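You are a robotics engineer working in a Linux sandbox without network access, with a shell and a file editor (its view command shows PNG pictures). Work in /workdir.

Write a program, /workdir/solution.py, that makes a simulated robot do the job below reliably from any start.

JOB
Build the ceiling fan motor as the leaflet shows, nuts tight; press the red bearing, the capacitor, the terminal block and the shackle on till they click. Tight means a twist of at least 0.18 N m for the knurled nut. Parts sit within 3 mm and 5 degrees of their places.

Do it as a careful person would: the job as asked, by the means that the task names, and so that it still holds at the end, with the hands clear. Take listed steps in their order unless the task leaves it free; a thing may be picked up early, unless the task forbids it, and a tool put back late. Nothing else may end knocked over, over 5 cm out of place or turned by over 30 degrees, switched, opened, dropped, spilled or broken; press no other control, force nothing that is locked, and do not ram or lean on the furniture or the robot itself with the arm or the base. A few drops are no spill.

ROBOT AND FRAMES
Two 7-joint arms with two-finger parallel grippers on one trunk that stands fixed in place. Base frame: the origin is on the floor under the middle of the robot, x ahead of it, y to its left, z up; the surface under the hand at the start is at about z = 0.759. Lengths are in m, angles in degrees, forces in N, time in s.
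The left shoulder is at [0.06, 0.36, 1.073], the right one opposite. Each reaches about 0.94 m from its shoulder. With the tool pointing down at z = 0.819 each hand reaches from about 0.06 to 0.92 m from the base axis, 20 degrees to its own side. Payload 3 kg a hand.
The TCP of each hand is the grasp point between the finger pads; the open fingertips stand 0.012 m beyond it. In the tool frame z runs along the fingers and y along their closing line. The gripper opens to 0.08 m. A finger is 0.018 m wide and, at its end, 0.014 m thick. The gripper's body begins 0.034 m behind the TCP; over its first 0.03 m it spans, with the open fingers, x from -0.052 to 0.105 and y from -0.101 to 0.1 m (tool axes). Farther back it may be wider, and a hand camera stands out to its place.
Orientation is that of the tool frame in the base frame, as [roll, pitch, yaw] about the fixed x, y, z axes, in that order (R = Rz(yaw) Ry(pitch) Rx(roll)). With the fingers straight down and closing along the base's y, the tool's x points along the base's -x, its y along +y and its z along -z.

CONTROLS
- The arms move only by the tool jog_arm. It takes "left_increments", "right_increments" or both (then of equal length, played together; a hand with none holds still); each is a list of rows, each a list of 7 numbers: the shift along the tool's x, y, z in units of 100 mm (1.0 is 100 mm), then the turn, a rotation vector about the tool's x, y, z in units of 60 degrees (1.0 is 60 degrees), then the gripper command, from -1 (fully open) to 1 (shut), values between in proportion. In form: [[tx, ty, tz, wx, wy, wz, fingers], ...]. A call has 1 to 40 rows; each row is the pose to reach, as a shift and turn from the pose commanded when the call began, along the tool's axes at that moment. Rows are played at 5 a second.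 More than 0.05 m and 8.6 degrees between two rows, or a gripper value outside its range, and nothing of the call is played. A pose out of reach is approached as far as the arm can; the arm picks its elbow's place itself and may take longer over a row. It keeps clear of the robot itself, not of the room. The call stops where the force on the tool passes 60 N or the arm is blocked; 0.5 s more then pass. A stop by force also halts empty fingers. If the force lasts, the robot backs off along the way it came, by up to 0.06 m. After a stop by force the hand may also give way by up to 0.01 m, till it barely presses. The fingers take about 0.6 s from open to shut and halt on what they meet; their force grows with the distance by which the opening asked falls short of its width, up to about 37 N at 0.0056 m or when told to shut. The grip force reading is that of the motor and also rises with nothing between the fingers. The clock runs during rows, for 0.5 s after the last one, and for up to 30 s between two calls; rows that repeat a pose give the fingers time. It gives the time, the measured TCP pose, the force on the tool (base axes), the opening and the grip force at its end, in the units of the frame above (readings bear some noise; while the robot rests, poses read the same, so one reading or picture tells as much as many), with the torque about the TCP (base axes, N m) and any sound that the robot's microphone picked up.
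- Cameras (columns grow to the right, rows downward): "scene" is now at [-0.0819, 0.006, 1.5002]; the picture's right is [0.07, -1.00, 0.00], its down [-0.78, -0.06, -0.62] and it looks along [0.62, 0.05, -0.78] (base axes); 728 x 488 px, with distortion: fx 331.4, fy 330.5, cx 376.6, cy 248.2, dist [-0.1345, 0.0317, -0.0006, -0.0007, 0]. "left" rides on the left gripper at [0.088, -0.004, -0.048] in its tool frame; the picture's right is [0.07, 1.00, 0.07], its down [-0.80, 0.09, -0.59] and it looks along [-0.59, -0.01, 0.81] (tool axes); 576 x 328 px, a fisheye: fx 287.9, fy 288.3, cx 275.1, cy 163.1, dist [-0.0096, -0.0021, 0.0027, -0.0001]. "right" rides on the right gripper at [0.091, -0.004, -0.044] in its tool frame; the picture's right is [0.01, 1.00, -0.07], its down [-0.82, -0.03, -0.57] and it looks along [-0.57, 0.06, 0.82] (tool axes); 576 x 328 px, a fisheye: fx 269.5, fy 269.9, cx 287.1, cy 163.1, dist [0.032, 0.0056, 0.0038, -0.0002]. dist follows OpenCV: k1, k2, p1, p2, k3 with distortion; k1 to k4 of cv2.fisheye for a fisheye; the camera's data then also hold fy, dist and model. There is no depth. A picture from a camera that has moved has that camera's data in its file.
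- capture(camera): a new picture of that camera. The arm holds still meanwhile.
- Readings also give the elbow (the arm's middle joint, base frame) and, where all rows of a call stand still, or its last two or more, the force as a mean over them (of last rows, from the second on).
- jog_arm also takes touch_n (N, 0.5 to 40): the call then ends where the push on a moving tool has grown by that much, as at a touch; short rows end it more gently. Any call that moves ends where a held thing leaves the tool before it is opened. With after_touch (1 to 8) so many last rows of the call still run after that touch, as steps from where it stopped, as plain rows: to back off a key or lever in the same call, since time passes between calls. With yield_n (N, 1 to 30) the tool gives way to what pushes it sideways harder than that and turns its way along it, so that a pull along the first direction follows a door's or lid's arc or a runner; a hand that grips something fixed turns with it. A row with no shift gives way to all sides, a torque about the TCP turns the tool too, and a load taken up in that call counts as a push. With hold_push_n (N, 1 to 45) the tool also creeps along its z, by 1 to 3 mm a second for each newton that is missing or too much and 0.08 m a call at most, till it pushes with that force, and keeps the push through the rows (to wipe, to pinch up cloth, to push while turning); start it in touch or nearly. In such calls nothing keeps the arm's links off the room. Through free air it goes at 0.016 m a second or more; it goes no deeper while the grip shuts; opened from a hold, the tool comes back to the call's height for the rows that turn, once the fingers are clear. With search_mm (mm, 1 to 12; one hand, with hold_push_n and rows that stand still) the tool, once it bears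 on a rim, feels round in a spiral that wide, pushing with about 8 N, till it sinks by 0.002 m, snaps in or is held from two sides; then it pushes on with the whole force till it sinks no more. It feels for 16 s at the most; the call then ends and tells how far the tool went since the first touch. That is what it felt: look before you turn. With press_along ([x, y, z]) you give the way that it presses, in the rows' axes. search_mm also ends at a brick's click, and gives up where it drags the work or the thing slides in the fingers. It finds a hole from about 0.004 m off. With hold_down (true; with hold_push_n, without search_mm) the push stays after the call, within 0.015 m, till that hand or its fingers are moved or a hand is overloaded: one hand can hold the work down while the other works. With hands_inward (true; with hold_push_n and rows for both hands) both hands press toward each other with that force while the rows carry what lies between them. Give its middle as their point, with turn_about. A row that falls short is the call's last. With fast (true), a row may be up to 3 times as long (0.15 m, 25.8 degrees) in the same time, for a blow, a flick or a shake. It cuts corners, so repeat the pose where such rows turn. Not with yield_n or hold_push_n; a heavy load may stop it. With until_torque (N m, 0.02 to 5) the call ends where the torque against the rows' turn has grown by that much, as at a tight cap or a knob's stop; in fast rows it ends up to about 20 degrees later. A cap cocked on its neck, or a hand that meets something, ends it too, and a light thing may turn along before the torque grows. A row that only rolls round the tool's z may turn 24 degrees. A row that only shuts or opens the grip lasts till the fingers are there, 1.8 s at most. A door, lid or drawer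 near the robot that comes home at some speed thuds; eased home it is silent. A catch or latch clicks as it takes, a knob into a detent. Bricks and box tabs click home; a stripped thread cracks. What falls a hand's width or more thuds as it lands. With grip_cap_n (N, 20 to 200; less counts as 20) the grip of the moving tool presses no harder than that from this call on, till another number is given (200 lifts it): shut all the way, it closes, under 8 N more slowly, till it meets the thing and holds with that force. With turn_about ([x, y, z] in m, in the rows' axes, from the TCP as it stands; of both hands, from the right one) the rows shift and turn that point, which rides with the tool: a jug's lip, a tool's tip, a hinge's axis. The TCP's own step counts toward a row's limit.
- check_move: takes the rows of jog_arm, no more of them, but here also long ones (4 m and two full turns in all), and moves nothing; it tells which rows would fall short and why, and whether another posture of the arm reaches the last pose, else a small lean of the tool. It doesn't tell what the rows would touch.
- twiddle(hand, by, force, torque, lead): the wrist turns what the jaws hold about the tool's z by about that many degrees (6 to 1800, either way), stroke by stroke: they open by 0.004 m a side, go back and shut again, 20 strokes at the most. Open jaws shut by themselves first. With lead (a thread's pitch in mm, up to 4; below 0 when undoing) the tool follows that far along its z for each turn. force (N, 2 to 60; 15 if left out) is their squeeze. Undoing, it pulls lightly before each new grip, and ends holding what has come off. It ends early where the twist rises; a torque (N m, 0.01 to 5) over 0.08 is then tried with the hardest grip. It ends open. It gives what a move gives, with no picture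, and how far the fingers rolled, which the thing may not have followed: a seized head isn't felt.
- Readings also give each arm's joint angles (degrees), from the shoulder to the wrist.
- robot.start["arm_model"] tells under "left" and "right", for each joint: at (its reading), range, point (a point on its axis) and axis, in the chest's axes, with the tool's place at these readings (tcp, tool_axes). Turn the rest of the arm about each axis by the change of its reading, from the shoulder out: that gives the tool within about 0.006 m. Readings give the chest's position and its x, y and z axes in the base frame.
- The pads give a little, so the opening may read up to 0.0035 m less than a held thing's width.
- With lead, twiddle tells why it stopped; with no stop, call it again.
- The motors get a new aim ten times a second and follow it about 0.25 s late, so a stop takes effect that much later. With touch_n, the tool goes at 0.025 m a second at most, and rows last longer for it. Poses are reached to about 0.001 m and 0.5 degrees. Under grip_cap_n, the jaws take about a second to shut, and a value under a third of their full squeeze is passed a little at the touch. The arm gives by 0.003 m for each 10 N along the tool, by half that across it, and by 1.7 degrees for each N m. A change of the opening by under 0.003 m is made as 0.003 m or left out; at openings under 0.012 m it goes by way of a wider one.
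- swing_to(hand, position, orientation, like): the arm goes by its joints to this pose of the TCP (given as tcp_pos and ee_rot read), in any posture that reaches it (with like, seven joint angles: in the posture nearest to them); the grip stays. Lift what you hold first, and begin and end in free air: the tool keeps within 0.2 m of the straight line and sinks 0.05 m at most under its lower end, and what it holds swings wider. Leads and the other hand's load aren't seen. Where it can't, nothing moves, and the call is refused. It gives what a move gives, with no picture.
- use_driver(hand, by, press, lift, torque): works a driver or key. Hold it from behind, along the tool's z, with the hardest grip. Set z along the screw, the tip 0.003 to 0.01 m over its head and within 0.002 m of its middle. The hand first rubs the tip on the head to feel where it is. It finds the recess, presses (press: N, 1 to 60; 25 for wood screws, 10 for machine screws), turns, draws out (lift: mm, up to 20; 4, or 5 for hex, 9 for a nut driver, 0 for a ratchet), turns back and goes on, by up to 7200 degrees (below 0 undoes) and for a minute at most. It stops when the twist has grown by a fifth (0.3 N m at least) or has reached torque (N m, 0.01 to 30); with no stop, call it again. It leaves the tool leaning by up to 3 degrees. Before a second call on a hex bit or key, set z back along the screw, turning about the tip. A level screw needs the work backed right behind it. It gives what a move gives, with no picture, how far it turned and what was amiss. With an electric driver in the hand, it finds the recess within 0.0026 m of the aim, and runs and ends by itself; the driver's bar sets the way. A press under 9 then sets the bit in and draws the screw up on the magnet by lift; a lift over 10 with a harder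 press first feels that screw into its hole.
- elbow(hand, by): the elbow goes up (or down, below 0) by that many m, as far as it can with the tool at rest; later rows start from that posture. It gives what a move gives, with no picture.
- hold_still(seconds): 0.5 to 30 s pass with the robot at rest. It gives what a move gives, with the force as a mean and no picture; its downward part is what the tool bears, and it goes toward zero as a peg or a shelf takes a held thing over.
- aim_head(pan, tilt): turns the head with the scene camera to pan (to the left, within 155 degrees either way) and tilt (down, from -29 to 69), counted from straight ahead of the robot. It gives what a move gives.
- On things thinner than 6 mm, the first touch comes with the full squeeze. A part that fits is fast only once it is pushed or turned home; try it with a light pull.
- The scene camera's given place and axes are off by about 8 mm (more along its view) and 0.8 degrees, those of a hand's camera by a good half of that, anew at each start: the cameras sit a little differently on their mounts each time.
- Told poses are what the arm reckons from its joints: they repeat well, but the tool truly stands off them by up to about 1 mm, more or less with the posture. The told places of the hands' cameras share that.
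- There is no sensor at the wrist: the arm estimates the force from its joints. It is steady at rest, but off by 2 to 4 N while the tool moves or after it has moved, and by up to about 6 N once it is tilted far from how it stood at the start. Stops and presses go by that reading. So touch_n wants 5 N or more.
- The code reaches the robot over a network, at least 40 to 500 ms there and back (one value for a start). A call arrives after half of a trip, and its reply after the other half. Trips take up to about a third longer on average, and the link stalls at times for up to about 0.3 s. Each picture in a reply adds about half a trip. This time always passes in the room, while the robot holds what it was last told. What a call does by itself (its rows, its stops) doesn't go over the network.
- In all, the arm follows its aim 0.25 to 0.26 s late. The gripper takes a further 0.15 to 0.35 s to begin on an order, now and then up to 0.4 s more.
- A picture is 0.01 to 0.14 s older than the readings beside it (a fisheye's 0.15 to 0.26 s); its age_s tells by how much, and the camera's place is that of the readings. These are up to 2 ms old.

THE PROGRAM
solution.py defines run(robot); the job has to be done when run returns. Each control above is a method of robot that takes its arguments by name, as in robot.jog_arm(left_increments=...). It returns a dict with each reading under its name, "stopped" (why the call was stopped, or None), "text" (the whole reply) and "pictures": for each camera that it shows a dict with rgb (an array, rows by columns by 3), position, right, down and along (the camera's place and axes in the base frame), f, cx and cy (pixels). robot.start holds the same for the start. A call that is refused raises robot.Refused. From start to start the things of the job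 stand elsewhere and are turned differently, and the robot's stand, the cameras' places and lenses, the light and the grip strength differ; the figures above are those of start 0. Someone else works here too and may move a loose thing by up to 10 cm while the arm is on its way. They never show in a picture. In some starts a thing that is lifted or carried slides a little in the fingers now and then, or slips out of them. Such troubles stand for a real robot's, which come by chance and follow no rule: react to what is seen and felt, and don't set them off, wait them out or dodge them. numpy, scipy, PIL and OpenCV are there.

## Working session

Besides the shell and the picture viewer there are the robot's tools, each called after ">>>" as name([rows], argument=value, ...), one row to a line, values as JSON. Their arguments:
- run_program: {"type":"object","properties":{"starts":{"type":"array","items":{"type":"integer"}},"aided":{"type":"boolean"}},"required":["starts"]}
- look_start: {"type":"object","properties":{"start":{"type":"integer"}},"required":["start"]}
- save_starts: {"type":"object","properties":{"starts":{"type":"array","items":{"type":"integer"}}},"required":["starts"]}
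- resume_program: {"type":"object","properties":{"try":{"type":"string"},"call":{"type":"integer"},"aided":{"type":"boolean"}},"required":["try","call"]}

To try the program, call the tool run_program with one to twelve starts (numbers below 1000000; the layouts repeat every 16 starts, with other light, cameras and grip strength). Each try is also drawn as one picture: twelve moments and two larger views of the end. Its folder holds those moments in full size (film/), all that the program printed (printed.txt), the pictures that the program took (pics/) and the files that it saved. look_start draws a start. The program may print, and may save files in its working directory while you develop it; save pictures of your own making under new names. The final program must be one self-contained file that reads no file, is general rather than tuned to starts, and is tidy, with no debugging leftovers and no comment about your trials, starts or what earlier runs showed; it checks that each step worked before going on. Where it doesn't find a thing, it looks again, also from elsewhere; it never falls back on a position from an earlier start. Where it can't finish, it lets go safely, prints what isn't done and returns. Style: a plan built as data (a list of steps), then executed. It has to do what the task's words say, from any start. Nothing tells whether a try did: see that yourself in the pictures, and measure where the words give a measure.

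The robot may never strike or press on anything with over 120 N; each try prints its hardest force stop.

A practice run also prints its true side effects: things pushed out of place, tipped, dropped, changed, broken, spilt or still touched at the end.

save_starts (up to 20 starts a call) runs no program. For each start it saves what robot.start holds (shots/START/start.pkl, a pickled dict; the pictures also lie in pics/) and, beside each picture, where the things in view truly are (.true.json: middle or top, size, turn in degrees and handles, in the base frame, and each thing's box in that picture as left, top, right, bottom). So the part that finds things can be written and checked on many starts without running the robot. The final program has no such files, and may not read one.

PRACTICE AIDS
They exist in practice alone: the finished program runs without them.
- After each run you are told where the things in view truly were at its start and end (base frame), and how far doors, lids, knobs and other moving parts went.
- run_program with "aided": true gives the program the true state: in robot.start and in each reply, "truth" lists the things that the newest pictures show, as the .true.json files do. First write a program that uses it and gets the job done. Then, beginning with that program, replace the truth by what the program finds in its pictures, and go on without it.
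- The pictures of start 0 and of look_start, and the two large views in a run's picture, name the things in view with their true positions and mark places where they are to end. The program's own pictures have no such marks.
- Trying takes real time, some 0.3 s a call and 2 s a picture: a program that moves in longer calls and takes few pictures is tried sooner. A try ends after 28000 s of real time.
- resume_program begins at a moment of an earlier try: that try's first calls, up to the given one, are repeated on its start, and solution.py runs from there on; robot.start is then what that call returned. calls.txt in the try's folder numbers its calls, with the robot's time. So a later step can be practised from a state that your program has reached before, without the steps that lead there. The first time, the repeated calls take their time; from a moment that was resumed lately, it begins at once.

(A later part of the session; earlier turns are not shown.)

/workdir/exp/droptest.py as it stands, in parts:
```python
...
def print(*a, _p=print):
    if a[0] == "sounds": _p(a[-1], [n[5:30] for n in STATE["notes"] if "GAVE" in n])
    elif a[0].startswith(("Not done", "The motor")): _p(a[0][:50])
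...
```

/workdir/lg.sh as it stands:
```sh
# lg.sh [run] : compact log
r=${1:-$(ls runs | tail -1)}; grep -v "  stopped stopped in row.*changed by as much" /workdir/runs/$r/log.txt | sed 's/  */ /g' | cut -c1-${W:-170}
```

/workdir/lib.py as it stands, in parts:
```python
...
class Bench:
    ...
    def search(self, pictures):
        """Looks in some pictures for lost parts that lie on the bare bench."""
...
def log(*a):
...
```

```bash
cd /workdir; cat src/f_bench.py src/g_grasp.py
```

```text
# ------------------------------------------------------------------------- the bench

# The bench and what belongs on it: x range, y range and top, in millimetres of the bench frame.
TABLE, BOARD, RAISED = -51, -42, -34
FURNITURE = {
    "right board": ((-125, 210), (-465, -120), BOARD),
    "left board": ((-130, 125), (115, 460), BOARD),
    "stand": ((-100, 100), (-100, 100), BOARD),
    "machine bed": ((135, 600), (-35, 700), 0),
    "spare stator": ((150, 600), (-35, 105), 25),
    "its flank": ((165, 600), (105, 131), 25),
    "its shaft": ((200, 600), (50, 86), 88),
    "wedge pusher": ((149, 171), (148, 171), 92),
    "winding bowl": ((136, 600), (258, 442), 58),
    "stator in the bowl": ((160, 600), (315, 455), 175),
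    "winding head": ((230, 600), (200, 450), 220),
    "machine": ((340, 600), (-110, 700), 250),
    "leaflet": ((280, 600), (-540, -110), 220),
}
WALL = -601
BENCH_TOP = ((-166, 270), (-600, 600))

# The parts to be fitted, the easiest to tell apart first.
KIT = [COVER, ROTOR, CARRIER, STATOR, BLUE_BEARING, RED_BEARING, BLOCK, CAPACITOR, *4 * [NUT], COLLAR, SHACKLE,
       SPACER, *4 * [WASHER]]


@dataclass(eq=False)
class Part:
    """A thing on the bench. Its pose is None while it is lost or in a hand.

    seat: once it is fitted, where it belongs in the housing's frame.
    """
    shape: Shape
    pose: Pose = None
    seat: Pose = None
    last_seen: np.ndarray = None

    @property
    def middle(self):
        return self.pose.apply(self.shape.middle)

    def lose(self, where):
        self.pose, self.last_seen = None, where


class Relief:
    """The heights of the bench and of some parts on it, on a millimetre grid."""
    CORNER, SIZE = np.array([-500, -800]), np.array([1100, 1600])

    def __init__(self, frame, parts, floor=TABLE):
        self.frame = frame
        self.heights = np.full(self.SIZE, floor, np.float32)
        self.taken = np.zeros(self.SIZE, np.uint8)
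        for xs, ys, top in FURNITURE.values():
            self.heights[slice(*xs - self.CORNER[0]), slice(*ys - self.CORNER[1])] = max(top, floor)
        for part in parts:
            cells, z = self.cells(part.pose.apply(part.shape.fine_skin))
            np.maximum.at(self.heights.ravel(), cells, np.float32(z))
            self.taken.flat[cells] = part.shape in (HOUSING, *KIT)
        self._grown = {}

    def cells(self, points):
        """Flat grid indices and heights of base-frame points."""
        local = self.frame.local(points) / MM
        index = np.clip(np.rint(local[..., :2]).astype(int) - self.CORNER, 0, self.SIZE - 1)
        return index[..., 0] * self.SIZE[1] + index[..., 1], local[..., 2]

    def depth(self, points, margin=1):
        """How far each point lies under the tallest thing within margin millimetres of it."""
        if margin not in self._grown:
            ticks = np.arange(-margin, margin + 1)
            self._grown[margin] = cv2.dilate(self.heights, np.uint8(np.hypot(ticks, ticks[:, None]) < margin + 0.5))
        cells, z = self.cells(points)
        return (self._grown[margin].ravel()[cells] - z) * MM

    def vacant(self, points):
        """Which points lie over the bare bench, clear of every part."""
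        taken = cv2.morphologyEx(self.taken, cv2.MORPH_CLOSE, cv2.getStructuringElement(cv2.MORPH_ELLIPSE, (17, 17)))
        return ((taken == 0) & (self.heights < RAISED + 2)).ravel()[self.cells(points)[0]]


@lru_cache(maxsize=2)
def joined(seated):
    """One shape for several shapes at their seats, and another for those of their solids that are off the axis."""
    solids = [solid.moved(seat) for shape, seat in seated for solid in shape.solids]
    return Shape("motor", solids), Shape("studs", [s for s in solids if np.linalg.norm(s.pose.pos[:2]) > 50 * MM])


class Bench:
    """What is known of the bench and of the things on it."""

    def __init__(self, frame):
        self.frame = frame
        self.housing = Part(HOUSING, frame, seat=Pose())
        self.parts = [self.housing] + [Part(shape) for shape in KIT]
        self.floors = frame.pos[2] + np.array([TABLE, BOARD, RAISED]) * MM
        self.mirages = []

    def known(self, without=None):
        return [part for part in self.parts if part.pose and part is not without]

    def lost(self, without=None):
        return [part for part in self.parts if not part.pose and part is not without]

    def fitted(self, shape=None):
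        return [part for part in self.parts if part.seat and shape in (None, part.shape)]

    def relief(self, without=None):
        return Relief(self.frame, self.known(without))

    def airspace(self, without=None):
        """The relief, raised everywhere to the height of the tallest lost part."""
        floor = max([TABLE] + [BOARD + part.shape.height / MM for part in self.lost(without)])
        return Relief(self.frame, self.known(without), floor)

    def wall_gap(self, points):
        return self.frame.local(points)[..., 1].min(-1) - WALL * MM

    def blockers(self, point, without=None):
        """The solids of the parts round a point."""
        near = [p for p in self.known(without) if np.linalg.norm(p.middle - point) < p.shape.radius + 70 * MM]
        return [solid.moved(part.pose) for part in near for solid in part.shape.body]

    def has_room(self, shape, pose):
        """Whether a part could be there: over the bench, and not inside another part."""
        middle, skin = pose.apply(shape.middle), pose.apply(thinned(shape.skin, 200))
        inside = np.any([solid.distance(skin) < -0.7 * MM for solid in self.blockers(middle)], axis=0)
        over = all(low < value < high for value, (low, high) in zip(self.frame.local(middle) / MM, BENCH_TOP))
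        twin = any(part.shape is shape and np.linalg.norm(part.middle - middle) < 8 * MM for part in self.known())
        return over and not twin and inside.mean() < 0.04

    def search(self, pictures):
        """Looks in some pictures for lost parts that lie on the bare bench."""
        (x0, x1), (y0, y1) = BENCH_TOP
        cells = self.frame.apply(grid(np.arange(x0, x1, 2), np.arange(y0, y1, 2), [TABLE])[:, :, 0] * MM)
        layers = [cells, cells + (BOARD - TABLE) * MM * Z]
        for shape in dict.fromkeys(part.shape for part in self.lost()):
            lost, relief = [part for part in self.lost() if part.shape is shape], self.relief()
            spots = likely_spots(shape, pictures, layers, len(lost) + 5, relief.vacant(cells))
            finds = [recognise(shape, spot, pictures, self.floors, self.blockers(spot)) for spot in spots]
            FINDS[shape.name] = finds  # DEV
            for score, pose in sorted(finds, key=lambda find: self.doubt(shape, find[1]) - find[0]):
                if lost and score > shape.least and self.has_room(shape, pose) and relief.vacant(pose.apply(shape.middle)):
                    self.note(lost.pop(), pose)
                    relief = self.relief()
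                    log("found", shape.name, pose.apply(shape.middle), "tilt", pose.tilt, [round(float(f[0]), 2) for f in finds])  # DEV

    def doubt(self, shape, pose):
        """What to take off the score of a find in a place where closer looks have shown nothing."""
        return 0.1 * sum(np.linalg.norm(pose.apply(shape.middle) - other) < 20 * MM for other in self.mirages)

    def rummage(self, part, pictures):
        """Looks for a lost part on and against the things round where it fell, at any slant at which it may rest."""
        shape, relief, guesses = part.shape, self.relief(), []
        pitch, step = max(5 * MM, shape.radius / 8), min(20, np.degrees(10 * MM / shape.radius))
        ticks = np.arange(-0.12, 0.12, pitch)
        places, skin = part.last_seen + lattice(ticks, ticks, [0]), thinned(shape.skin, 120) - shape.middle
        slants = [turn(axis, k * step) for k in range(int(41 / step) + 1) for axis in spokes(6 * k or 1)]
        for rest in shape.rests(step):
            rises = np.array([relief.depth(places[:, None] + skin @ (slant @ rest).T).max(1) for slant in slants])
            colour, patch = next(iter((shape.seen_from(rest[2])[1] or shape.patches).items()))
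            for slant, rise, low in zip(slants, rises, rises < rises.min(0) + pitch / 2):
                middles = (places + np.outer(rise, Z))[low]
                points = middles[:, None] + (thinned(patch, 24) - shape.middle) @ (slant @ rest).T
                guesses += zip(plan_view(pictures, colour, points)[0].mean(1), middles, itertools.repeat(slant @ rest))
            guesses = sorted(guesses, key=lambda guess: -guess[0])[:400]
        poses, near = [Pose(middle - rot @ shape.middle, rot) for _, middle, rot in guesses], np.arange(-4, 5, 2) * MM
        finds = ranked_matches(shape, poses, pictures, lattice(near, near, 1.5 * near))[:12]
        poses = [steady(shape, pose, pictures) for _, pose in finds]
        finds = [(match(shape, pose, pictures, blockers=self.blockers(pose.pos))[0] - self.doubt(shape, pose), pose)
                 for pose in poses if self.has_room(shape, pose)]
        score, pose = max(finds, key=lambda find: find[0], default=(0, None))
        log("rummaged", shape.name, score, pose and pose.apply(shape.middle), pose and pose.tilt, len(finds))  # DEV
        if score > shape.least:
            self.note(part, pose)

    def note(self, part, pose):
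        """Notes a loose part's pose, and the stick or stand under it if it still lies on that."""
        part.pose, prop = pose, PROPS.get(part.shape)
        if prop and pose.tilt < 10 and abs(pose.pos[2] - self.floors[1 if part.shape is STATOR else 2]) < 4 * MM:
            self.parts = [p for p in self.parts if p.shape is not prop or np.linalg.norm(p.pose.pos - pose.pos) > 15 * MM]
            self.parts.append(Part(prop, Pose(pose.pos, self.frame.rot)))

    def take_stock(self, pictures):
        """Counts those loose parts as lost whose places the pictures show to be empty."""
        ticks = np.arange(-4, 5) * MM
        for part in self.known():
            if part.seat or part.shape not in KIT:
                continue
            skin, blockers = part.pose.apply(thinned(part.shape.skin, 60)), self.blockers(part.middle, part)
            witnesses = [p for p in pictures
                         if np.linalg.norm(p.pose.pos - part.middle) < 0.3 and p.sees(skin, blockers).mean() > 0.85]
            scores = [match(part.shape, part.pose, [p], lattice(ticks, ticks, [0]), blockers).max() for p in witnesses]
            if len(scores) > 1 and max(scores) < 0.5 * part.shape.least:
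                log("missing", part.shape.name, scores)  # DEV
                part.lose(part.middle)

    def track_motor(self, pictures, guide=HOUSING, reach=0):
        """Follows the housing, which stands loose, and then the fitted part that guides the next one.

        reach: how much farther than usual to look for it, in millimetres.
        """
        rigid = [part for part in self.fitted() if part.shape.radius > 60 * MM or part.shape in (WASHER, NUT)]
        (motor, studs), before = joined(tuple((part.shape, part.seat) for part in rigid)), self.housing.pose
        hiding = [solid.moved(part.pose) for part in self.known() for solid in part.shape.body
                  if part not in rigid and np.linalg.norm(part.middle - before.pos) < 0.13]
        wide, near = np.arange(-reach, reach + 1, 24) * MM, np.arange(-12, 13) * MM
        places = [before.shifted(shift) for shift in lattice(wide, wide, [0])] + [before.turned(turn(Z, yaw)) for yaw in (-4, 4)]
        score, pose = best_match(motor, places, pictures, lattice(near, near, [0]), hiding)
        if score < 0.8 * HOUSING.least:
            log("motor not seen", score)  # DEV
            return False
        pose = fit(motor, pose, pictures, SLIDE[:2], COARSE, hiding)
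        yaws, bulk = np.arange(-6, 6.1, 0.5), [*hiding, *(s.moved(pose) for s in motor.body if s not in studs.solids)]
        scores = [match(studs, pose.turned(turn(Z, yaw)), pictures, blockers=bulk)[0] - 0.01 * abs(yaw) for yaw in yaws]
        change = fit(motor, pose.turned(turn(Z, yaws[np.argmax(scores)])), pictures, SLIDE, FINE, hiding) @ before.inverse()
        for part in self.fitted():
            part.pose = change @ part.pose
        log("motor", score, max(scores), self.housing.pose.pos, self.housing.pose.yaw)  # DEV
        self.track_carrier(pictures)
        for part in self.fitted(guide) if guide not in (HOUSING, CARRIER) else ():
            before = part.pose  # DEV
            part.pose = fit(guide, part.pose, pictures, SLIDE, FINE, self.blockers(part.middle, part))
            log("  guide", guide.name, part.pose.pos - before.pos, part.pose.yaw - before.yaw)  # DEV
        return True

    def track_carrier(self, pictures):
        """Follows the carrier, which swings and rocks on the shaft, with the parts on it."""
        riders = [part for part in self.fitted() if part.shape in (CARRIER, BLOCK, CAPACITOR)]
        if not riders:
            return
        loaded, hub = joined(tuple((part.shape, part.seat) for part in riders))[0], riders[0].seat.apply(CARRIER.middle)
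        hiding = [solid.moved(part.pose) for part in self.fitted() if part not in riders for solid in part.shape.body]

        def swung(pose, yaws, leans):
            return [(pose @ Pose().turned(turn(Z, yaw) @ turn(X, lean), about=hub))
                    .shifted(COLLAR.radius * np.radians(abs(lean)) * Z) for yaw in yaws for lean in leans]

        ticks = np.arange(-2, 3) * MM
        pose = best_match(loaded, swung(self.housing.pose, range(-180, 180, 5), [0]), pictures, lattice([0], [0], ticks))[1]
        yaws = pose.yaw - self.housing.pose.yaw + np.arange(-5, 6)
        score, pose = best_match(loaded, swung(self.housing.pose, yaws, (-3, 0, 3)), pictures,
                                 lattice(ticks, ticks, ticks) / 2, hiding)
        pose = fit(loaded, pose, pictures, SLIDE, FINE, hiding)
        for part in riders:
            part.pose = pose @ part.seat
        log("  carrier", score, pose.apply(hub) - self.housing.pose.apply(hub), "yaw", pose.yaw - self.housing.pose.yaw, "lean", pose.rot[2, 1] * 57.3, truth(CARRIER, riders[0].pose))  # DEV

    def free_spots(self, part):
        """A few points on the boards with much room round them, not far from a part; the best first."""
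        relief = self.relief(without=part)
        room = cv2.distanceTransform(np.uint8(relief.heights == BOARD), cv2.DIST_L2, 3)[::5, ::5] * MM
        spots = self.frame.apply((grid(*map(np.arange, room.shape), [0])[:, :, 0] * 5 + (*Relief.CORNER, BOARD)) * MM)
        merit = (np.minimum(room, part.shape.radius + 50 * MM) - 0.05 * np.linalg.norm(spots - part.middle, axis=2)
                 - 0.2 * np.abs(spots[..., 0] - 0.5) - (room < part.shape.radius / 2))
        for _ in range(3):
            spot = spots.reshape(-1, 3)[merit.argmax()]
            merit -= np.linalg.norm(spots - spot, axis=2) < 90 * MM
            yield spot


# ------------------------------------------------------------------------- grasps

@dataclass
class Grasp:
    """A way to hold a part: the tool's pose in the part's frame, and the width between the pads.

    grounded: whether the fingertips have to be set down on what the part lies on.
    sweep: how far one pad pushes the part along the tool's y before the other pad meets it.
    """
    tool: Pose
    width: float
    cost: float
    grounded: bool = False
    sweep: float = 0.0


def pinches(width, low, pitches, best=0, yaws=(0,), depth=9, off_axis=0.0, cost=0):
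    """Grasps across a part's axis, in millimetres. The pads reach down to low and past the axis by depth."""
    grasps = []
    for yaw, pitch in itertools.product(yaws, pitches):
        rot = turn(Z, yaw) @ turn(Y, pitch) @ DOWN
        pinch = np.array([0, off_axis, low + depth * abs(rot[2, 2])]) * MM + HALF_PAD * abs(rot[2, 0]) * Z
        tool = Pose(pinch + rot @ (0, 0, depth * MM - FINGERTIP), rot)
        grasps.append(Grasp(tool, width * MM, cost + 0.15 * abs(pitch - best)))
    return grasps


def washer_pinches(below, pitches, rolls, cost):
    """Grasps of a washer near the pads' low corners, with both tips at least that many millimetres below it."""
    grasps = []
    for pitch, roll in itertools.product(pitches, rolls):
        rot = turn(X, roll) @ turn(Y, pitch) @ DOWN
        tips = -(below * MM + WASHER.radius * abs(rot[2, 1])) * Z
        tool = Pose(tips + rot @ ((4.5 if below > 0 else 6.5) * MM * np.sign(pitch), 0, -FINGERTIP), rot)
        grasps.append(Grasp(tool, 2 * WASHER.radius, cost + 0.1 * abs(pitch) + abs(roll), grounded=below < 0))
    return grasps


SLIGHT, STEEP = (0, 15, -15, 30, -30), (0, 15, -15, 30, -30, 45, -45, 60, -60, 75, -75, 90, -90)
GRASPS = {
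    RED_BEARING: pinches(35, 4.5, STEEP[:7], depth=4),
    ROTOR: pinches(11.5, 1.5, SLIGHT[:3], yaws=(0, 180), off_axis=70.25),
    STATOR: pinches(14, 95, SLIGHT),
    SPACER: pinches(23, 2.5, STEEP[:7]),
    BLUE_BEARING: pinches(35, 2, STEEP[:7]),
    COVER: pinches(46, 21.5, (*SLIGHT, 45), best=45, yaws=range(0, 90, 15)),
    WASHER: (washer_pinches(4.5, SLIGHT[:3], [0], 0) + washer_pinches(2.2, (*SLIGHT, 8, -8), (0, 4, -4), 4)
             + washer_pinches(0.8, (*SLIGHT, 8, -8), (0, 4, -4, 7, -7, 9.5, -9.5), 12)
             + washer_pinches(-0.9, SLIGHT[:3], [0], 40)),
    NUT: pinches(25, 10.5, (*STEEP, -40), depth=7),
    COLLAR: pinches(32, 4, STEEP[:7], depth=7),
    CARRIER: pinches(26.6, 7, SLIGHT, yaws=(0, 180), depth=7) + pinches(26.6, 12, SLIGHT, yaws=(90, 270), depth=5, cost=8),
    BLOCK: pinches(31.4, 7.5, STEEP, depth=5) + pinches(17.6, 7.5, STEEP, yaws=(90,), depth=5, cost=2),
    CAPACITOR: pinches(27, 15, SLIGHT[:3], depth=9) + pinches(27, 26, STEEP, depth=6, cost=3),
    SHACKLE: pinches(29, 33, STEEP, yaws=(90,), depth=5) + pinches(25, 33, STEEP, depth=5, cost=4),
}

# Clearance round the hand in millimetres, the room beside each pad, and the cost of working that close.
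CLOSENESS = ((6, 8.5 * MM, 0), (3, 5.5 * MM, 5), (1, 3.5 * MM, 20))


def makeshift_grasps(bench, part):
    """Ways to pinch a part however it lies, with the fingertips as low as its surroundings let them go."""
    cleared, body, grasps = bench.relief(without=part), np.vstack([solid.surface(12 * MM) for solid in HAND]), []
    skin = part.pose.apply(thinned(part.shape.fine_skin, 2000))
    lengthwise = heading(part.pose.rot[:, 0 if abs(part.pose.rot[2, 0]) < 0.3 and part.shape.period else 2])
    pitches, margin = ([0], 1) if part.shape is WASHER else ((*SLIGHT, 45, 52, 59), 3)
    offsets = [(aside, share) for aside in (0, -5, 5) for share in (0, -1, 1) if part.shape is WASHER or not aside * share]
    for yaw, pitch, (aside, share) in itertools.product(range(0, 360, 15), pitches, offsets):
        rot = turn(Z, lengthwise + yaw) @ turn(Y, pitch) @ DOWN
        across = (skin - part.middle) @ rot[:, 1]
        width = round(np.ptp(across), 3)
        if width > min(np.ptp(skin @ turn(Z, other) @ rot[:, 1]) for other in (-30, -15, 15, 30)) + 2 * MM:
            continue
        sweep = share * max(0.0, (WIDEST - width) / 2 - 3.5 * MM)
        tool = Pose(part.middle + rot @ (aside * MM, (across.min() + across.max()) / 2 + sweep, -4 * MM), rot)
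        fingers = np.vstack([finger_points(gap) for gap in np.linspace(width, width + 2 * abs(sweep) + 11 * MM, 4)])
        lacks = [cleared.depth(tool.apply(fingers)).max() + 0.5 * MM, cleared.depth(tool.apply(body), margin).max() + 2 * MM]
        lack = max(0.0, *lacks)
        tool = tool.shifted(lack * Z)
        between = tool.local(skin) + sweep * Y
        between = between[(np.abs(between[:, 0]) < HALF_PAD) & (np.abs(between[:, 2] - 3 * MM) < HALF_PAD)]
        ends = [between[side * between[:, 1] > 0.47 * width] for side in (-1, 1)]
        if width < WIDEST - 18 * MM and all(map(len, ends)):
            skew = angle_between(ends[1].mean(0) - ends[0].mean(0), Y)
            cost = 0.5 * skew + 0.1 * abs(pitch) + 0.5 * abs(aside) + lack / MM + 15 * abs(share)
            grasps += [Grasp(part.pose.inverse() @ tool, width, cost, lacks[0] == lack > 4 * MM, sweep)] * int(skew < 15)
    return grasps


@dataclass
class Transfer:
    """How a part gets to a goal.

    spin: the part's end pose in the goal's frame.
    rise: how far above the goal the hand has to let go.
    """
    arm: Arm
    grasp: Grasp
    opening: float
    goal: Pose
    spin: Pose
    rise: float


def within_reach(bench, arm, tool, margin=10):
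    """Whether the arm gets there on its own side of the robot, with its elbow clear of the wall."""
    angles = arm.kinematics.solve(tool, margin) if tool.pos[1] * arm.inward < 0.27 else None
    if angles is None:
        return False
    shoulder, _, _, elbow, wrist, *_ = (bench.wall_gap(point[None]) for point in arm.kinematics.forward(angles)[1])
    return elbow > min(0.13, shoulder - 0.02) and wrist > 0.09


def plan_transfer(bench, arms, part, goals, drop, shunned, makeshift=None):
    """The easiest way to take a part and let it go at most drop above one of the goals, or None.

    shunned: tool poses at which taking it has not worked.
    makeshift: grasps to use in place of the part's own, where it only has to be moved or turned over.
    """
    grasps, spins = (makeshift, [Pose()]) if makeshift else (GRASPS[part.shape], part.shape.spins)
    crowded, cleared = bench.relief(), bench.relief(without=part)
    perched = np.median(cleared.depth(part.pose.pos + (part.shape.radius + 5 * MM) * spokes(24))) < -2 * MM

    def for_taking(arm, grasp, tool):
        clearance = -cleared.depth(tool.apply(finger_points(grasp.width))).max() if tool.axis[2] < -0.3 else 0
        if clearance > 0 and (makeshift or not (grasp.grounded and perched)):
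            for margin, slack, cost in CLOSENESS:
                opening = min(WIDEST, grasp.width + 2 * (abs(grasp.sweep) + slack))
                hand = tool.apply(arm.outline(opening))
                if crowded.depth(hand, margin).max() < 0 and bench.wall_gap(hand) > 2 * margin * MM:
                    repeats = sum(tool.near(other, 30 * MM, 25) for other in shunned)
                    yield cost + arm.strain(tool) + 0.03 * (180 - tool.tilt) + 6 * repeats, opening
                    return

    def for_leaving(arm, grasp, tool):
        for margin, _, cost in CLOSENESS if tool.axis[2] < 0.1 else ():
            rise = max(0.0, cleared.depth(tool.apply(arm.outline(grasp.width + 7 * MM)), margin).max())
            if rise <= drop:
                yield cost + arm.strain(tool) + 2 * rise / drop, rise
                return

    options = []
    for arm, grasp in itertools.product(arms, grasps):
        grips = [(spin, spin @ grasp.tool) for spin in spins]
        takes = [(*take, spin, part.pose @ grip) for spin, grip in grips for take in for_taking(arm, grasp, part.pose @ grip)]
        leaves = [(*leave, goal, spin, goal @ grip) for goal in goals if takes for spin, grip in grips
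                  for leave in for_leaving(arm, grasp, goal @ grip)]
        for (take_cost, opening, first, start), (leave_cost, rise, goal, second, end) in itertools.product(takes, leaves):
            twist = start.offset(end)[1] * (1 if part.shape is STATOR else 0.02)
            cost = grasp.cost + take_cost + leave_cost + twist
            options.append((cost, start, end, arm, grasp, opening, goal, first, second, rise))
    reaches, margin = lru_cache(maxsize=None)(within_reach), 2 if part.shape is WASHER else 10
    for cost, start, end, arm, grasp, opening, goal, first, second, rise in sorted(options, key=lambda option: option[0]):
        if reaches(bench, arm, start, margin) and reaches(bench, arm, end) and reaches(bench, arm, end.shifted(0.1 * Z)):
            log("plan", part.shape.name, arm.side, "cost", cost, "pitch", 180 - grasp.tool.tilt, "open", opening / MM, "yaws", start.yaw - 180, end.yaw - 180, "tilts", 180 - start.tilt, 180 - end.tilt, "rise", rise / MM)  # DEV
            return Transfer(arm, replace(grasp, tool=first @ grasp.tool), opening, goal, second @ first.inverse(), rise)
    return None


def plan_detour(bench, arms, part, shunned):
    """A transfer to a free spot that brings a part a quarter turn nearer to upright, or else into a handier lie.

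    Where the hand cannot get low enough for the whole turn, the part is let go leaning and falls the rest of the way.
    """
    lie, upended = part.pose, part.pose.tilt > 135
    leans = (0, 6, 12, 22) if upended else (0, 15, 30) if part.shape.height < 20 * MM else (0, 6, 12)
    headings = lie.yaw + np.arange(0, 360, 90) if upended else [heading(lie.axis)]
    ways = [[turn(Y, tilt - lie.tilt) @ turn(Z, -way) @ lie.rot for way in headings]
            for tilt in (*(90 * upended + lean for lean in leans if lean < lie.tilt), lie.tilt)]
    kinds, cleared = (None, makeshift_grasps(bench, part)), bench.relief(without=part)

    def handy(goal):
        """Whether the part will stand there, or lie so that a leaning hand can take it by its top."""
        tool = Pose(goal.apply(part.shape.middle) + 10 * MM * Z, turn(Z, heading(goal.axis)) @ turn(Y, 48) @ DOWN)
        return goal.tilt < 40 or any(cleared.depth(tool.apply(arm.body), 12).max() < 0 and within_reach(bench, arm, tool, 15)
                                     for arm in arms)

    for rots, spot, grasps in itertools.product((*ways, None), bench.free_spots(part), kinds):
        goals = [part.shape.lying(turn(Z, yaw) @ rot, spot) for rot in rots or [lie.rot] for yaw in (0, 45, -45, 90, -90)]
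        goals = list(filter(handy, goals)) if rots else goals
        transfer = goals and plan_transfer(bench, arms, part, goals, (3 if lie.tilt > 20 else 8) * MM, shunned, grasps)
        if transfer:
            return transfer
    raise Trouble(f"there is no way to grip the {part.shape.name}")
```

```bash
cd /workdir; for s in 45 46 50; do echo == $s; W=140 sh lg.sh 043_start$s | awk '/TESTDROP/{f=1} f' | grep -vE "hover|  at |lower |unload|motor 0|guide " | sed 's/ q \[\[.*//' | head -22; done
```

```text
== 45
 151 221 p39 NOTE TESTDROP 3 13 (451.2 -55.9 844.3)
 151 221 p39 TROUBLE press in the red bearing the right arm did not get through (test drop) ['attempt', 'do', 'fetch', 'insert', 'carry', 'c
 158 229 p41 inspect 0.20 0.24 (-0.4 0.3 -6.3) tilt 2.89 yaw -4.02 TRUE d[14.2, -154.8, -11.7] yaw 88.0 tilt 180 z [0.772, 0.782]
 162 236 p41 press 1.40 -3.40 (-0.3 0.3) (-0.4 -0.4) (0.0 -0.0 -10.0) 
 163 238 p41 press 1.50 -5.80 (-0.5 -0.2) (-0.3 -0.2) (0.0 -0.0 -10.0) 
 164 239 p41 press 1.30 -6.90 (-0.7 -0.1) (-0.3 -0.1) (0.0 -0.0 -10.0) 
 173 248 p43 inspect 0.20 0.23 (0.2 0.8 -6.9) tilt 3.66 yaw -3.14 TRUE d[13.9, -155.2, -11.1] yaw 88.0 tilt 180 z [0.772, 0.782]
 177 256 p43 press 0.90 -3.10 (-0.8 0.9) (-0.3 0.0) (0.1 -0.0 -10.0) 
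 178 257 p43 press 1.50 -5.50 (-0.4 0.7) (-0.2 -0.1) (0.1 -0.0 -10.0) 
 179 259 p43 press 1.40 -6.70 (-0.4 1.0) (-0.2 0.0) (0.1 -0.0 -10.0) 
 188 269 p45 inspect 0.23 0.24 (-0.4 -1.1 -4.7) tilt 2.57 yaw 0.08 TRUE d[14.5, -153.6, -13.3] yaw 88.0 tilt 180 z [0.772, 0.782]
 188 269 p45 TROUBLE press in the red bearing the red bearing is not home ['attempt', 'do']
 192 277 p45 press 0.30 -3.40 (-0.8 0.1) (-0.6 0.0) (-0.0 0.0 -10.0) 
 193 278 p45 press 0.10 -4.80 (-0.3 0.4) (-0.4 0.1) (0.0 -0.0 -10.0) 
 194 279 p45 press -0.50 -6.90 (-0.7 0.2) (-0.4 0.0) (0.0 -0.0 -10.0) 
 203 289 p47 inspect 0.20 0.23 (-0.1 0.7 -6.8) tilt 3.31 yaw -3.41 TRUE d[14.2, -155.0, -11.2] yaw 88.0 tilt 180 z [0.772, 0.782]
 207 297 p47 press 0.40 -3.00 (-0.2 -1.0) (0.2 -0.0) (-0.1 -0.0 -10.0) 
 208 298 p47 press 0.20 -4.40 (0.1 -1.1) (0.0 -0.3) (-0.1 -0.0 -10.0) 
 209 299 p47 press 0.60 -6.90 (0.3 -0.7) (0.2 -0.0) (-0.1 -0.0 -10.0) 
 218 309 p49 inspect 0.21 0.21 (-0.1 -1.3 -1.2) tilt 8.31 yaw -0.21 TRUE d[14.3, -153.2, -16.8] yaw 88.0 tilt 180 z [0.772, 0.782]
 218 309 p49 TROUBLE press in the red bearing the red bearing is not home ['attempt', 'do']
 224 316 p51 inspect 0.26 0.31 (-0.0 0.5 -5.9) tilt 1.81 yaw -1.60 TRUE d[14.3, -154.6, -12.1] yaw 88.0 tilt 180 z [0.772, 0.782]
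== 46
 147 217 p39 NOTE TESTDROP 8 14 (502.0 6.9 831.2)
 147 217 p39 TROUBLE press in the red bearing the right arm did not get through (test drop) ['attempt', 'do', 'fetch', 'insert', 'carry', 'c
 154 224 p41 inspect 0.12 0.13 (-0.2 0.1 -1.9) tilt 16.97 yaw -0.10 TRUE d[10.0, -42.5, 9.8] yaw -83.0 tilt 32 z [0.791, 0.819]
 163 238 p44 rummaged red bearing 0.28 (547.8 48.0 834.7) 125.05 6
 207 291 p58 TROUBLE press in the red bearing the red bearing is not to be seen ['attempt', 'do', 'fetch', 'examine', 'seek']
 213 301 p60 inspect 0.21 0.22 (0.3 0.5 -4.3) tilt 1.98 yaw -0.47 TRUE d[9.6, -42.8, 12.2] yaw -83.0 tilt 32 z [0.791, 0.819]
 225 320 p63 rummaged red bearing 0.36 (527.8 66.8 833.6) 134.95 5
 233 339 p65 examine red bearing 0.16 (515.4 63.7 805.1) tilt 72.16 yaw 74.49 change (-12.4 -3.1 -28.4)
 245 361 p68 rummaged red bearing 0.27 (543.2 48.7 829.7) 132.69 9
 289 413 p82 TROUBLE press in the red bearing the red bearing is not to be seen ['attempt', 'do', 'fetch', 'examine', 'seek']
 295 422 p84 inspect 0.19 0.21 (-0.2 0.9 -1.3) tilt 0.77 yaw -0.37 TRUE d[10.3, -42.6, 9.2] yaw -83.0 tilt 32 z [0.791, 0.819]
 307 442 p87 rummaged red bearing 0.27 (543.6 -24.3 833.0) 51.91 6
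 351 494 p101 TROUBLE press in the red bearing the red bearing is not to be seen ['attempt', 'do', 'fetch', 'examine', 'seek']
 351 494 p101 NOTE GAVE UP press in the red bearing
== 50
 150 218 p39 NOTE TESTDROP 6 14 (520.6 -14.5 833.6)
 150 218 p39 TROUBLE press in the red bearing the right arm did not get through (test drop) ['attempt', 'do', 'fetch', 'insert', 'carry', 'c
 157 226 p41 inspect 0.24 0.25 (-0.7 -1.0 -4.5) tilt 2.09 yaw -0.15 TRUE d[11.9, -77.9, 29.3] yaw -88.0 tilt 0 z [0.81, 0.82]
 161 234 p41 press 0.30 -2.50 (1.3 -1.9) (0.5 -0.1) (-0.0 -0.0 -10.0) 
 162 235 p41 press 0.60 -4.50 (1.3 -2.0) (0.4 -0.0) (-0.0 -0.0 -10.0) 
 163 236 p41 press 0.40 -6.90 (1.4 -1.7) (0.5 -0.2) (-0.0 -0.0 -10.0) 
 172 246 p43 inspect 0.20 0.26 (-0.1 0.1 -6.1) tilt 2.44 yaw -2.43 TRUE d[11.2, -78.9, 30.9] yaw -88.0 tilt 0 z [0.81, 0.82]
 176 253 p43 press 0.50 -2.60 (1.3 -1.5) (-0.4 0.0) (-0.0 0.0 -10.0) 
 177 254 p43 press 0.30 -4.90 (1.1 -1.8) (-0.2 0.1) (-0.0 0.0 -10.0) 
 178 256 p43 press 0.00 -7.00 (1.1 -1.0) (-0.3 0.1) (-0.0 0.0 -10.0) 
 187 265 p45 inspect 0.20 0.24 (-0.2 -0.1 -6.2) tilt 2.69 yaw -2.32 TRUE d[11.3, -78.7, 31.0] yaw -88.0 tilt 0 z [0.81, 0.82]
 187 265 p45 TROUBLE press in the red bearing the red bearing is not home ['attempt', 'do']
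 191 272 p45 press 0.60 -3.10 (0.3 1.9) (0.0 0.2) (0.0 -0.0 -10.0) 
 192 274 p45 press 1.40 -5.50 (-0.3 1.1) (0.0 0.5) (0.0 -0.0 -10.0) 
 193 275 p45 press 1.30 -7.60 (-0.1 1.5) (-0.1 0.2) (0.0 -0.0 -10.0) 
 202 284 p47 inspect 0.22 0.24 (-1.6 -1.3 -3.1) tilt 2.47 yaw -0.09 TRUE d[12.5, -77.6, 27.9] yaw -88.0 tilt 0 z [0.81, 0.82]
 207 293 p47 press -0.30 -2.40 (-1.0 0.2) (0.4 -0.1) (0.0 0.0 -10.0) 
 208 294 p47 press -0.20 -5.00 (0.0 0.2) (0.3 0.2) (0.0 0.0 -10.0) 
 209 296 p47 press 0.10 -6.90 (0.1 0.0) (0.2 0.2) (0.0 0.0 -10.0) 
 218 305 p49 inspect 0.19 0.23 (-0.1 0.2 -6.6) tilt 3.18 yaw -1.96 TRUE d[11.4, -79.0, 31.4] yaw -88.0 tilt 0 z [0.81, 0.82]
 218 305 p49 TROUBLE press in the red bearing the red bearing is not home ['attempt', 'do']
 222 313 p49 press 1.00 -2.70 (-0.1 -0.8) (0.0 -0.3) (-0.0 0.0 -10.0) 
```

```bash
cd /workdir; cat src/b_parts.py | head -70; cat src/d_wide.py; cat > t61.py <<'E'
import re,glob,collections,numpy as np
res=collections.defaultdict(list)
names={2:'red',3:'rotor',4:'stator',5:'spacer',6:'blue',7:'cover',17:'collar',18:'carrier',19:'block',20:'cap',22:'shackle'}
for k in range(8,12): names[k]='washer'
for k in range(12,16): names[k]='nut'
for f in glob.glob('runs/04[013]_start*/log.txt')+glob.glob('runs/03[89]_start*/log.txt'):
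    step=1
    for l in open(f):
        m=re.search(r'==== done (\d+)',l)
        if m: step=int(m.group(1))+1
        m=re.search(r'inspect ([\d.-]+) ([\d.-]+) .*TRUE d\[([^\]]*)\]',l)
        if m:
            d=np.linalg.norm([float(x) for x in m.group(3).split(',')][:2])
            res[names.get(step,step),d<4].append(max(float(m.group(1)),float(m.group(2))))
for k in sorted(res,key=str): 
    v=np.sort(res[k]); print(k,len(v),v[:4] if k[1] else v[-5:],np.median(v))
E
python t61.py
```

```text
# ------------------------------------------------------------------------- the parts

HUB_RIM = -18.3  # where fingertips meet the rim of the housing's hub
STUD_CIRCLE = 92.0
STUDS = [STUD_CIRCLE * np.array([x, y]) / np.sqrt(2) for x, y in ((1, -1), (-1, 1), (1, 1), (-1, -1))]


def bearing(colour):
    seals = [disc(14.35, z, colour, bore=10.3) for z in (0, 10)]
    return Shape(f"{colour} bearing", [tube(17.5, 0, 10, bore=7.4), *seals], flips=True, sides=(X,), least=0.33)


HOUSING = Shape("lower housing", period=90, least=0.2, solids=[
    tube(103, -7, 0, "brown", bore=76.5), tube(80, -28, -7, bore=59, sharp=False), disc(59, -7),
    tube(80, -30, -28, sharp=False), tube(23.75, -28, -19.5, "grey", bore=18.1),
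    *(tube(3, 0, 24.5, at=stud) for stud in STUDS)])
RED_BEARING, BLUE_BEARING = bearing("red"), bearing("blue")
ROTOR = Shape("rotor ring", [tube(76, 0, 16, bore=64.5), disc(76, 16, "grey", bore=64.5, sharp=False)], flips=True)
STATOR = Shape("stator", least=0.16, sides=(turn(Y, 17) @ Z,), solids=[
    tube(63, 17, 30.5), tube(46, 30.5, 34, "copper", bore=34.5), disc(33, 30.5, "grey", bore=12, sharp=False),
    tube(7, 0, 117.5), tube(5.7, 117.5, 119.5)])
SPACER = Shape("brass spacer", [tube(11.5, 0, 11, "yellow", bore=7.5)], flips=True, sides=(X,))
COVER = Shape("upper cover", period=90, solids=[
    tube(103, 0, 5.8, "brown", bore=76), disc(79, 5.8), disc(48, 20, "yellow", bore=47.5, sharp=False),
    *(tube(79 - rise, 5.8, 9 + rise, bore=8.3, sharp=False) for rise in (0, 3, 6, 9)),
    tube(23, 22, 36.5, "brown", bore=8.3), tube(21.3, 18, 38, bore=8.3, sharp=False), disc(8.3, 38),
    *(disc(3.6, 5.8, at=stud) for stud in STUDS)])
WASHER = Shape("washer", [tube(9, 0, 2, "red", bore=3.5)], flips=True, least=0.23)
NUT = Shape("nut", sides=(X, -Z, turn(Y, 62) @ Z), solids=[
    tube(6.6, 0, 11.3), tube(12.6, 11.3, 23), *(disc(12.6, z, "grey", sharp=False) for z in (11.3, 23)),
    *(disc(3, z, "black") for z in (0, 23))])
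COLLAR = Shape("collar", [tube(16, 0, 14, "black", bore=7.5)], flips=True, sides=(X,))
CARRIER = Shape("carrier", period=360, solids=[
    box((-53.7, 53.7), (-21, 21), (0, 4), "yellow"), tube(13.3, 4, 20.8, "yellow", bore=7.4),
    tube(17, 4, 10.2, "yellow", bore=14.1, at=(35.5, 0)),
    box((-49.8, -47), (-19.5, 19.5), (4, 10)), box((-27.8, -25), (-19.5, 19.5), (4, 10)),
    box((-47, -27.8), (-19.5, -16.5), (4, 10)), box((-47, -27.8), (16.5, 19.5), (4, 10))])
BLOCK = Shape("terminal block", period=180, sides=(X, Y, -Z), solids=[
    box((-8.8, 8.8), (-15.7, 15.7), (0, 17.7), "green"),
    *(disc(2.8, 17.7, "brass", at=(x, y), sharp=False) for x in (-4.5, 4.5) for y in (-10, 0, 10))])
CAPACITOR = Shape("capacitor", least=0.23, sides=(X, -Z), solids=[
    tube(13.5, 1.7, 48, "white"), *(tube(13.5, z, z + 3.2, "blue", paint=True) for z in (14.7, 36.9)),
    tube(12, 0, 1.7, "white", sharp=False), disc(11.6, 48, "black")])
SHACKLE = Shape("shackle", period=180, sides=(Y, X, -Z), solids=[
    tube(12, 0, 20), box((-14.5, 14.5), (-12.5, 12.5), (20, 22.5)),
    box((-14.5, -12.5), (-12.5, 12.5), (22.5, 54)), box((12.5, 14.5), (-12.5, 12.5), (22.5, 54)),
    roller(8, -8, 8, 42, "black"), roller(12, -12, -8, 42, "black"), roller(12, 8, 12, 42, "black")])

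# The room taken by what some parts lie on at first, below their origins and in the bench's axes.
PROPS = {WASHER: Shape("stick", [box((-15, 15), (-6, 6), (-8, -0.5))]),
         CARRIER: Shape("sticks", [box((-25, 25), (22 * side, 32 * side), (-8, -0.5)) for side in (-1, 1)]),
         STATOR: Shape("stator stand", [tube(26, 0, 17, bore=9)])}


def finger_solids(gap):
    """Both fingers at an opening, in the tool frame."""
    inner = gap / 2 / MM
    links = (((-9, 9), (0, 14), (-6, 12)), ((-10, 10), (7, 20), (-15, -6)), ((-11, 11), (9, 26), (-34, -15)))
    return [box(xs, side * (inner + np.array(ys)), zs) for side in (-1, 1) for xs, ys, zs in links]


def plan_view(pictures, colour, points):
    """The likeness to a colour and the amount of corners at some points, as means over the pictures that show them."""
    sums = np.zeros((3, *points.shape[:-1]))
    for picture in pictures:
        near = picture.overlooks(points)
        pixels = picture.project(points[near])
        values = [picture.likeness(colour, pixels), sample(picture.corners, pixels), np.ones(len(pixels))]
        sums[:, near] += picture.shows(pixels) * values
    return sums[:2] / np.maximum(sums[2], 1.5)


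def likely_spots(shape, pictures, layers, count, allowed=True):
    """The points where colours and corners most suggest the shape, lying on one of some grids above each other."""
    pitch = np.linalg.norm((layers[0][0, 1] - layers[0][0, 0])[:2])
    best, spots = np.zeros(layers[0].shape[:2]), layers[0]
    for cells, up in itertools.product(layers, (Z, *shape.sides)):
        pose = shape.lying(turn_onto(up, Z), np.zeros(3))
        scores, corners, levels = [], [], []
        for colour, points in shape.seen_from(pose.local(Z))[1].items():
            points = pose.apply(points)
            levels.append(cells + points[:, 2].mean() * Z)
            likeness, angular = plan_view(pictures, colour, levels[-1])
            corners.append(angular)
            radii = np.linalg.norm(points[:, :2], axis=1) / pitch
            inside, around = (cv2.filter2D(likeness, -1, rings(r)) for r in (radii, radii.max() + np.arange(3, 7)))
            scores.append(np.maximum(inside - 0.95 * around, 0) + 0.002)
        if scores:
            compact = np.interp(corners[0], (0.12, 0.3), (0, 1)) if shape.radius < 30 * MM else 1
            score = np.exp(np.log(scores).mean(0)) * compact
            best, spots = np.maximum(best, score), np.where((score > best)[..., None], levels[0], spots)
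    best *= allowed
    peaks = (best == maximum_filter(best, int(1.5 * shape.radius / pitch))) & (best > 0.015)
    return spots[peaks][np.argsort(-best[peaks])[:count]]


def rings(radii):
    """A filter kernel that averages over circles of those radii."""
    size = int(radii.max()) + 1
    points = np.multiply.outer(radii, spokes(8 * size)).reshape(-1, 3)
    kernel = np.histogram2d(points[:, 0], points[:, 1], np.arange(-size - 0.5, size + 1))[0]
    return kernel / kernel.sum()


def closest_views(pictures, point, count=3):
    showing = [picture for picture in pictures if picture.overlooks(point) and picture.sees(point[None])[0]]
    return sorted(showing, key=lambda picture: np.linalg.norm(picture.pose.pos - point))[:count]


def steady(shape, pose, pictures, floors=(), blockers=()):
    """Fits a pose, keeping it level, and on one of the floors, where it nearly is so."""
    pose = fit(shape, pose, pictures, blockers=blockers)
    ups = [Z, -Z, *((X, -X, Y, -Y) if shape.period else [unit(pose.rot[2] * (1, 1, 0))])]
    up = max((pose.rot @ up for up in ups), key=lambda v: v[2])
    lean = np.radians(angle_between(up, Z)) * shape.radius
    if lean > 3.5 * MM:
        return pose
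    level = fit(shape, pose.turned(turn_onto(up, Z), about=shape.middle), pictures, LEVEL, FINE, blockers)
    for floor in floors:
        drop = level.apply(shape.skin)[:, 2].min() - floor
        if abs(drop) < 1.2 * MM:
            level = fit(shape, level.shifted(-drop * Z), pictures, SLIDE, FINE, blockers)
    if lean < 1.5 * MM:
        return level
    leaning, upright = (match(shape, way, pictures, blockers=blockers)[0] for way in (pose, level))
    return pose if leaning > 1.12 * upright else level


def recognise(shape, spot, pictures, floors, blockers=()):
    """The score and pose of the likeliest way that the shape lies on a floor, about in line with a spot."""
    pictures = closest_views(pictures, spot)
    sight = sum((unit(picture.pose.pos - spot) for picture in pictures), 1e-6 * Z)
    slant, level = np.array([X, Y, sight / sight[2]]), np.mean(floors)

    def best(poses, shifts, count):
        return [pose for _, pose in ranked_matches(shape, poses, pictures, shifts)[:count]]

    poses = [shape.lying(rot, np.array([*spot[:2], level])) for rot in shape.rests(min(15, np.degrees(5 * MM / shape.radius)))]
    poses = [pose.shifted((pose.apply(shape.landmark) - spot) @ slant * (1, 1, 0)) for pose in poses]
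    reach = 16 if shape.height > 40 * MM else 10
    wide, near = np.arange(-reach, reach + 1, 2) * MM, np.arange(-4.5, 5, 1.5) * MM
    poses = best(poses, lattice(wide, wide, np.array(floors) - level) @ slant, 3)
    leaning = [pose.turned(turn(axis, min(22, np.degrees(8 * MM / shape.radius))), about=shape.middle)
               for pose in poses[:2] for axis in spokes(8)]
    poses += best(leaning, lattice(near, near, 2 * near[2:5]), 2)
    score, pose = best_match(shape, [steady(shape, pose, pictures, floors) for pose in poses], pictures, blockers=blockers)
    if shape in (HOUSING, COVER) and score > shape.least:  # only their studs and holes show how they are turned
        turned = best([pose @ Pose(rot=turn(Z, yaw)) for yaw in range(-45, 45)], np.zeros((1, 3)), 1)[0]
        return best_match(shape, [steady(shape, turned, pictures, floors)], pictures, blockers=blockers)
    return score, pose


def reconsider(shape, pose, pictures, floors, blockers=()):
    """The score and pose of a part that is known roughly, with all other ways it could lie there tried again."""
    spot, pose = pose.apply(shape.landmark), steady(shape, pose, pictures, floors, blockers)
    return max((match(shape, pose, pictures, blockers=blockers)[0], pose),
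               recognise(shape, spot, pictures, floors, blockers), key=lambda f: f[0])


def find_slip(shape, pose, before, after):
    """How a held part has slid down or swung between two pictures, all in the tool frame; None if it has moved more."""
    edges, blur = shape.seen_from(pose.local(before.pose.pos))[0], np.arange(-1, 1.1, 0.5) * MM
    points = thinned((pose.apply(edges[:, None, :3]) + lattice(blur, blur, blur)).reshape(-1, 3), 6000)
    points = thinned(points[before.sees(points)], 600)
    if len(points) < 50:
        return Pose()
    was, ticks, finds = sample(before.grain, before.project(points)), np.arange(0, 9, 0.5) * MM, []
    shifts = np.unique((lattice(ticks, ticks) @ [-before.tool.rot[2], -after.tool.rot[2]]).round(4), axis=0)
    for steps in (0, 1, -1, 2, -2, 3, -3, 5, -5):
        swung = Pose().turned(turn(Y, np.degrees(steps * 0.7 * MM / max(shape.radius, shape.height))), about=5 * MM * Z)
        now = sample(after.grain, after.project(swung.apply(points) + shifts[:, None]))
        scores = unit(now.reshape(len(shifts), -1)) @ unit(was.ravel()) - 0.07 * bool(steps) - 0.03 * shifts.any(1)
        finds.append((scores.max(), swung.shifted(shifts[scores.argmax()])))
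        if not steps: still = scores[~shifts.any(1)][0]  # DEV
    score, slip = max(finds, key=lambda find: find[0])
    log("SLID" if not slip.near(Pose(), 1e-4, 0.1) else "in hand", score, slip.pos, turn_vector(slip.rot)[1], still)  # DEV
    if score > 0.5:
        return slip
    first, last = (match(shape, pose, [picture], lattice(blur, blur, blur)).max() for picture in (before, after))
    return Pose() if last > 0.4 * first else None


('blue', np.False_) 2 [0.03 0.04] 0.035
('blue', np.True_) 73 [0.18 0.18 0.44 0.45] 0.56
('cap', np.False_) 1 [0.03] 0.03
('cap', np.True_) 2 [0.55 0.63] 0.5900000000000001
('carrier', np.False_) 3 [0.02 0.51 0.6 ] 0.51
('carrier', np.True_) 16 [0.45 0.47 0.47 0.51] 0.56
('collar', np.False_) 5 [0.08 0.09 0.12 0.48 0.61] 0.12
('collar', np.True_) 16 [0.42 0.43 0.43 0.43] 0.49
('cover', np.False_) 2 [0.28 0.3 ] 0.29000000000000004
('cover', np.True_) 28 [0.34 0.35 0.36 0.36] 0.49
('nut', np.False_) 31 [0.58 0.59 0.59 0.61 0.63] 0.04
('nut', np.True_) 69 [0.32 0.37 0.42 0.42] 0.57
('red', np.False_) 18 [0.24 0.24 0.25 0.26 0.31] 0.235
('red', np.True_) 60 [0.6  0.64 0.64 0.65] 0.75
('rotor', np.False_) 4 [0.1  0.1  0.11 0.12] 0.10500000000000001
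('rotor', np.True_) 29 [0.76 0.79 0.79 0.8 ] 0.84
('spacer', np.False_) 1 [0.03] 0.03
('spacer', np.True_) 26 [0.24 0.25 0.3  0.3 ] 0.395
('stator', np.False_) 2 [0.12 0.15] 0.135
('stator', np.True_) 30 [0.39 0.42 0.42 0.43] 0.48
('washer', np.False_) 15 [0.12 0.13 0.15 0.52 0.57] 0.08
('washer', np.True_) 79 [0.35 0.35 0.36 0.39] 0.55
```

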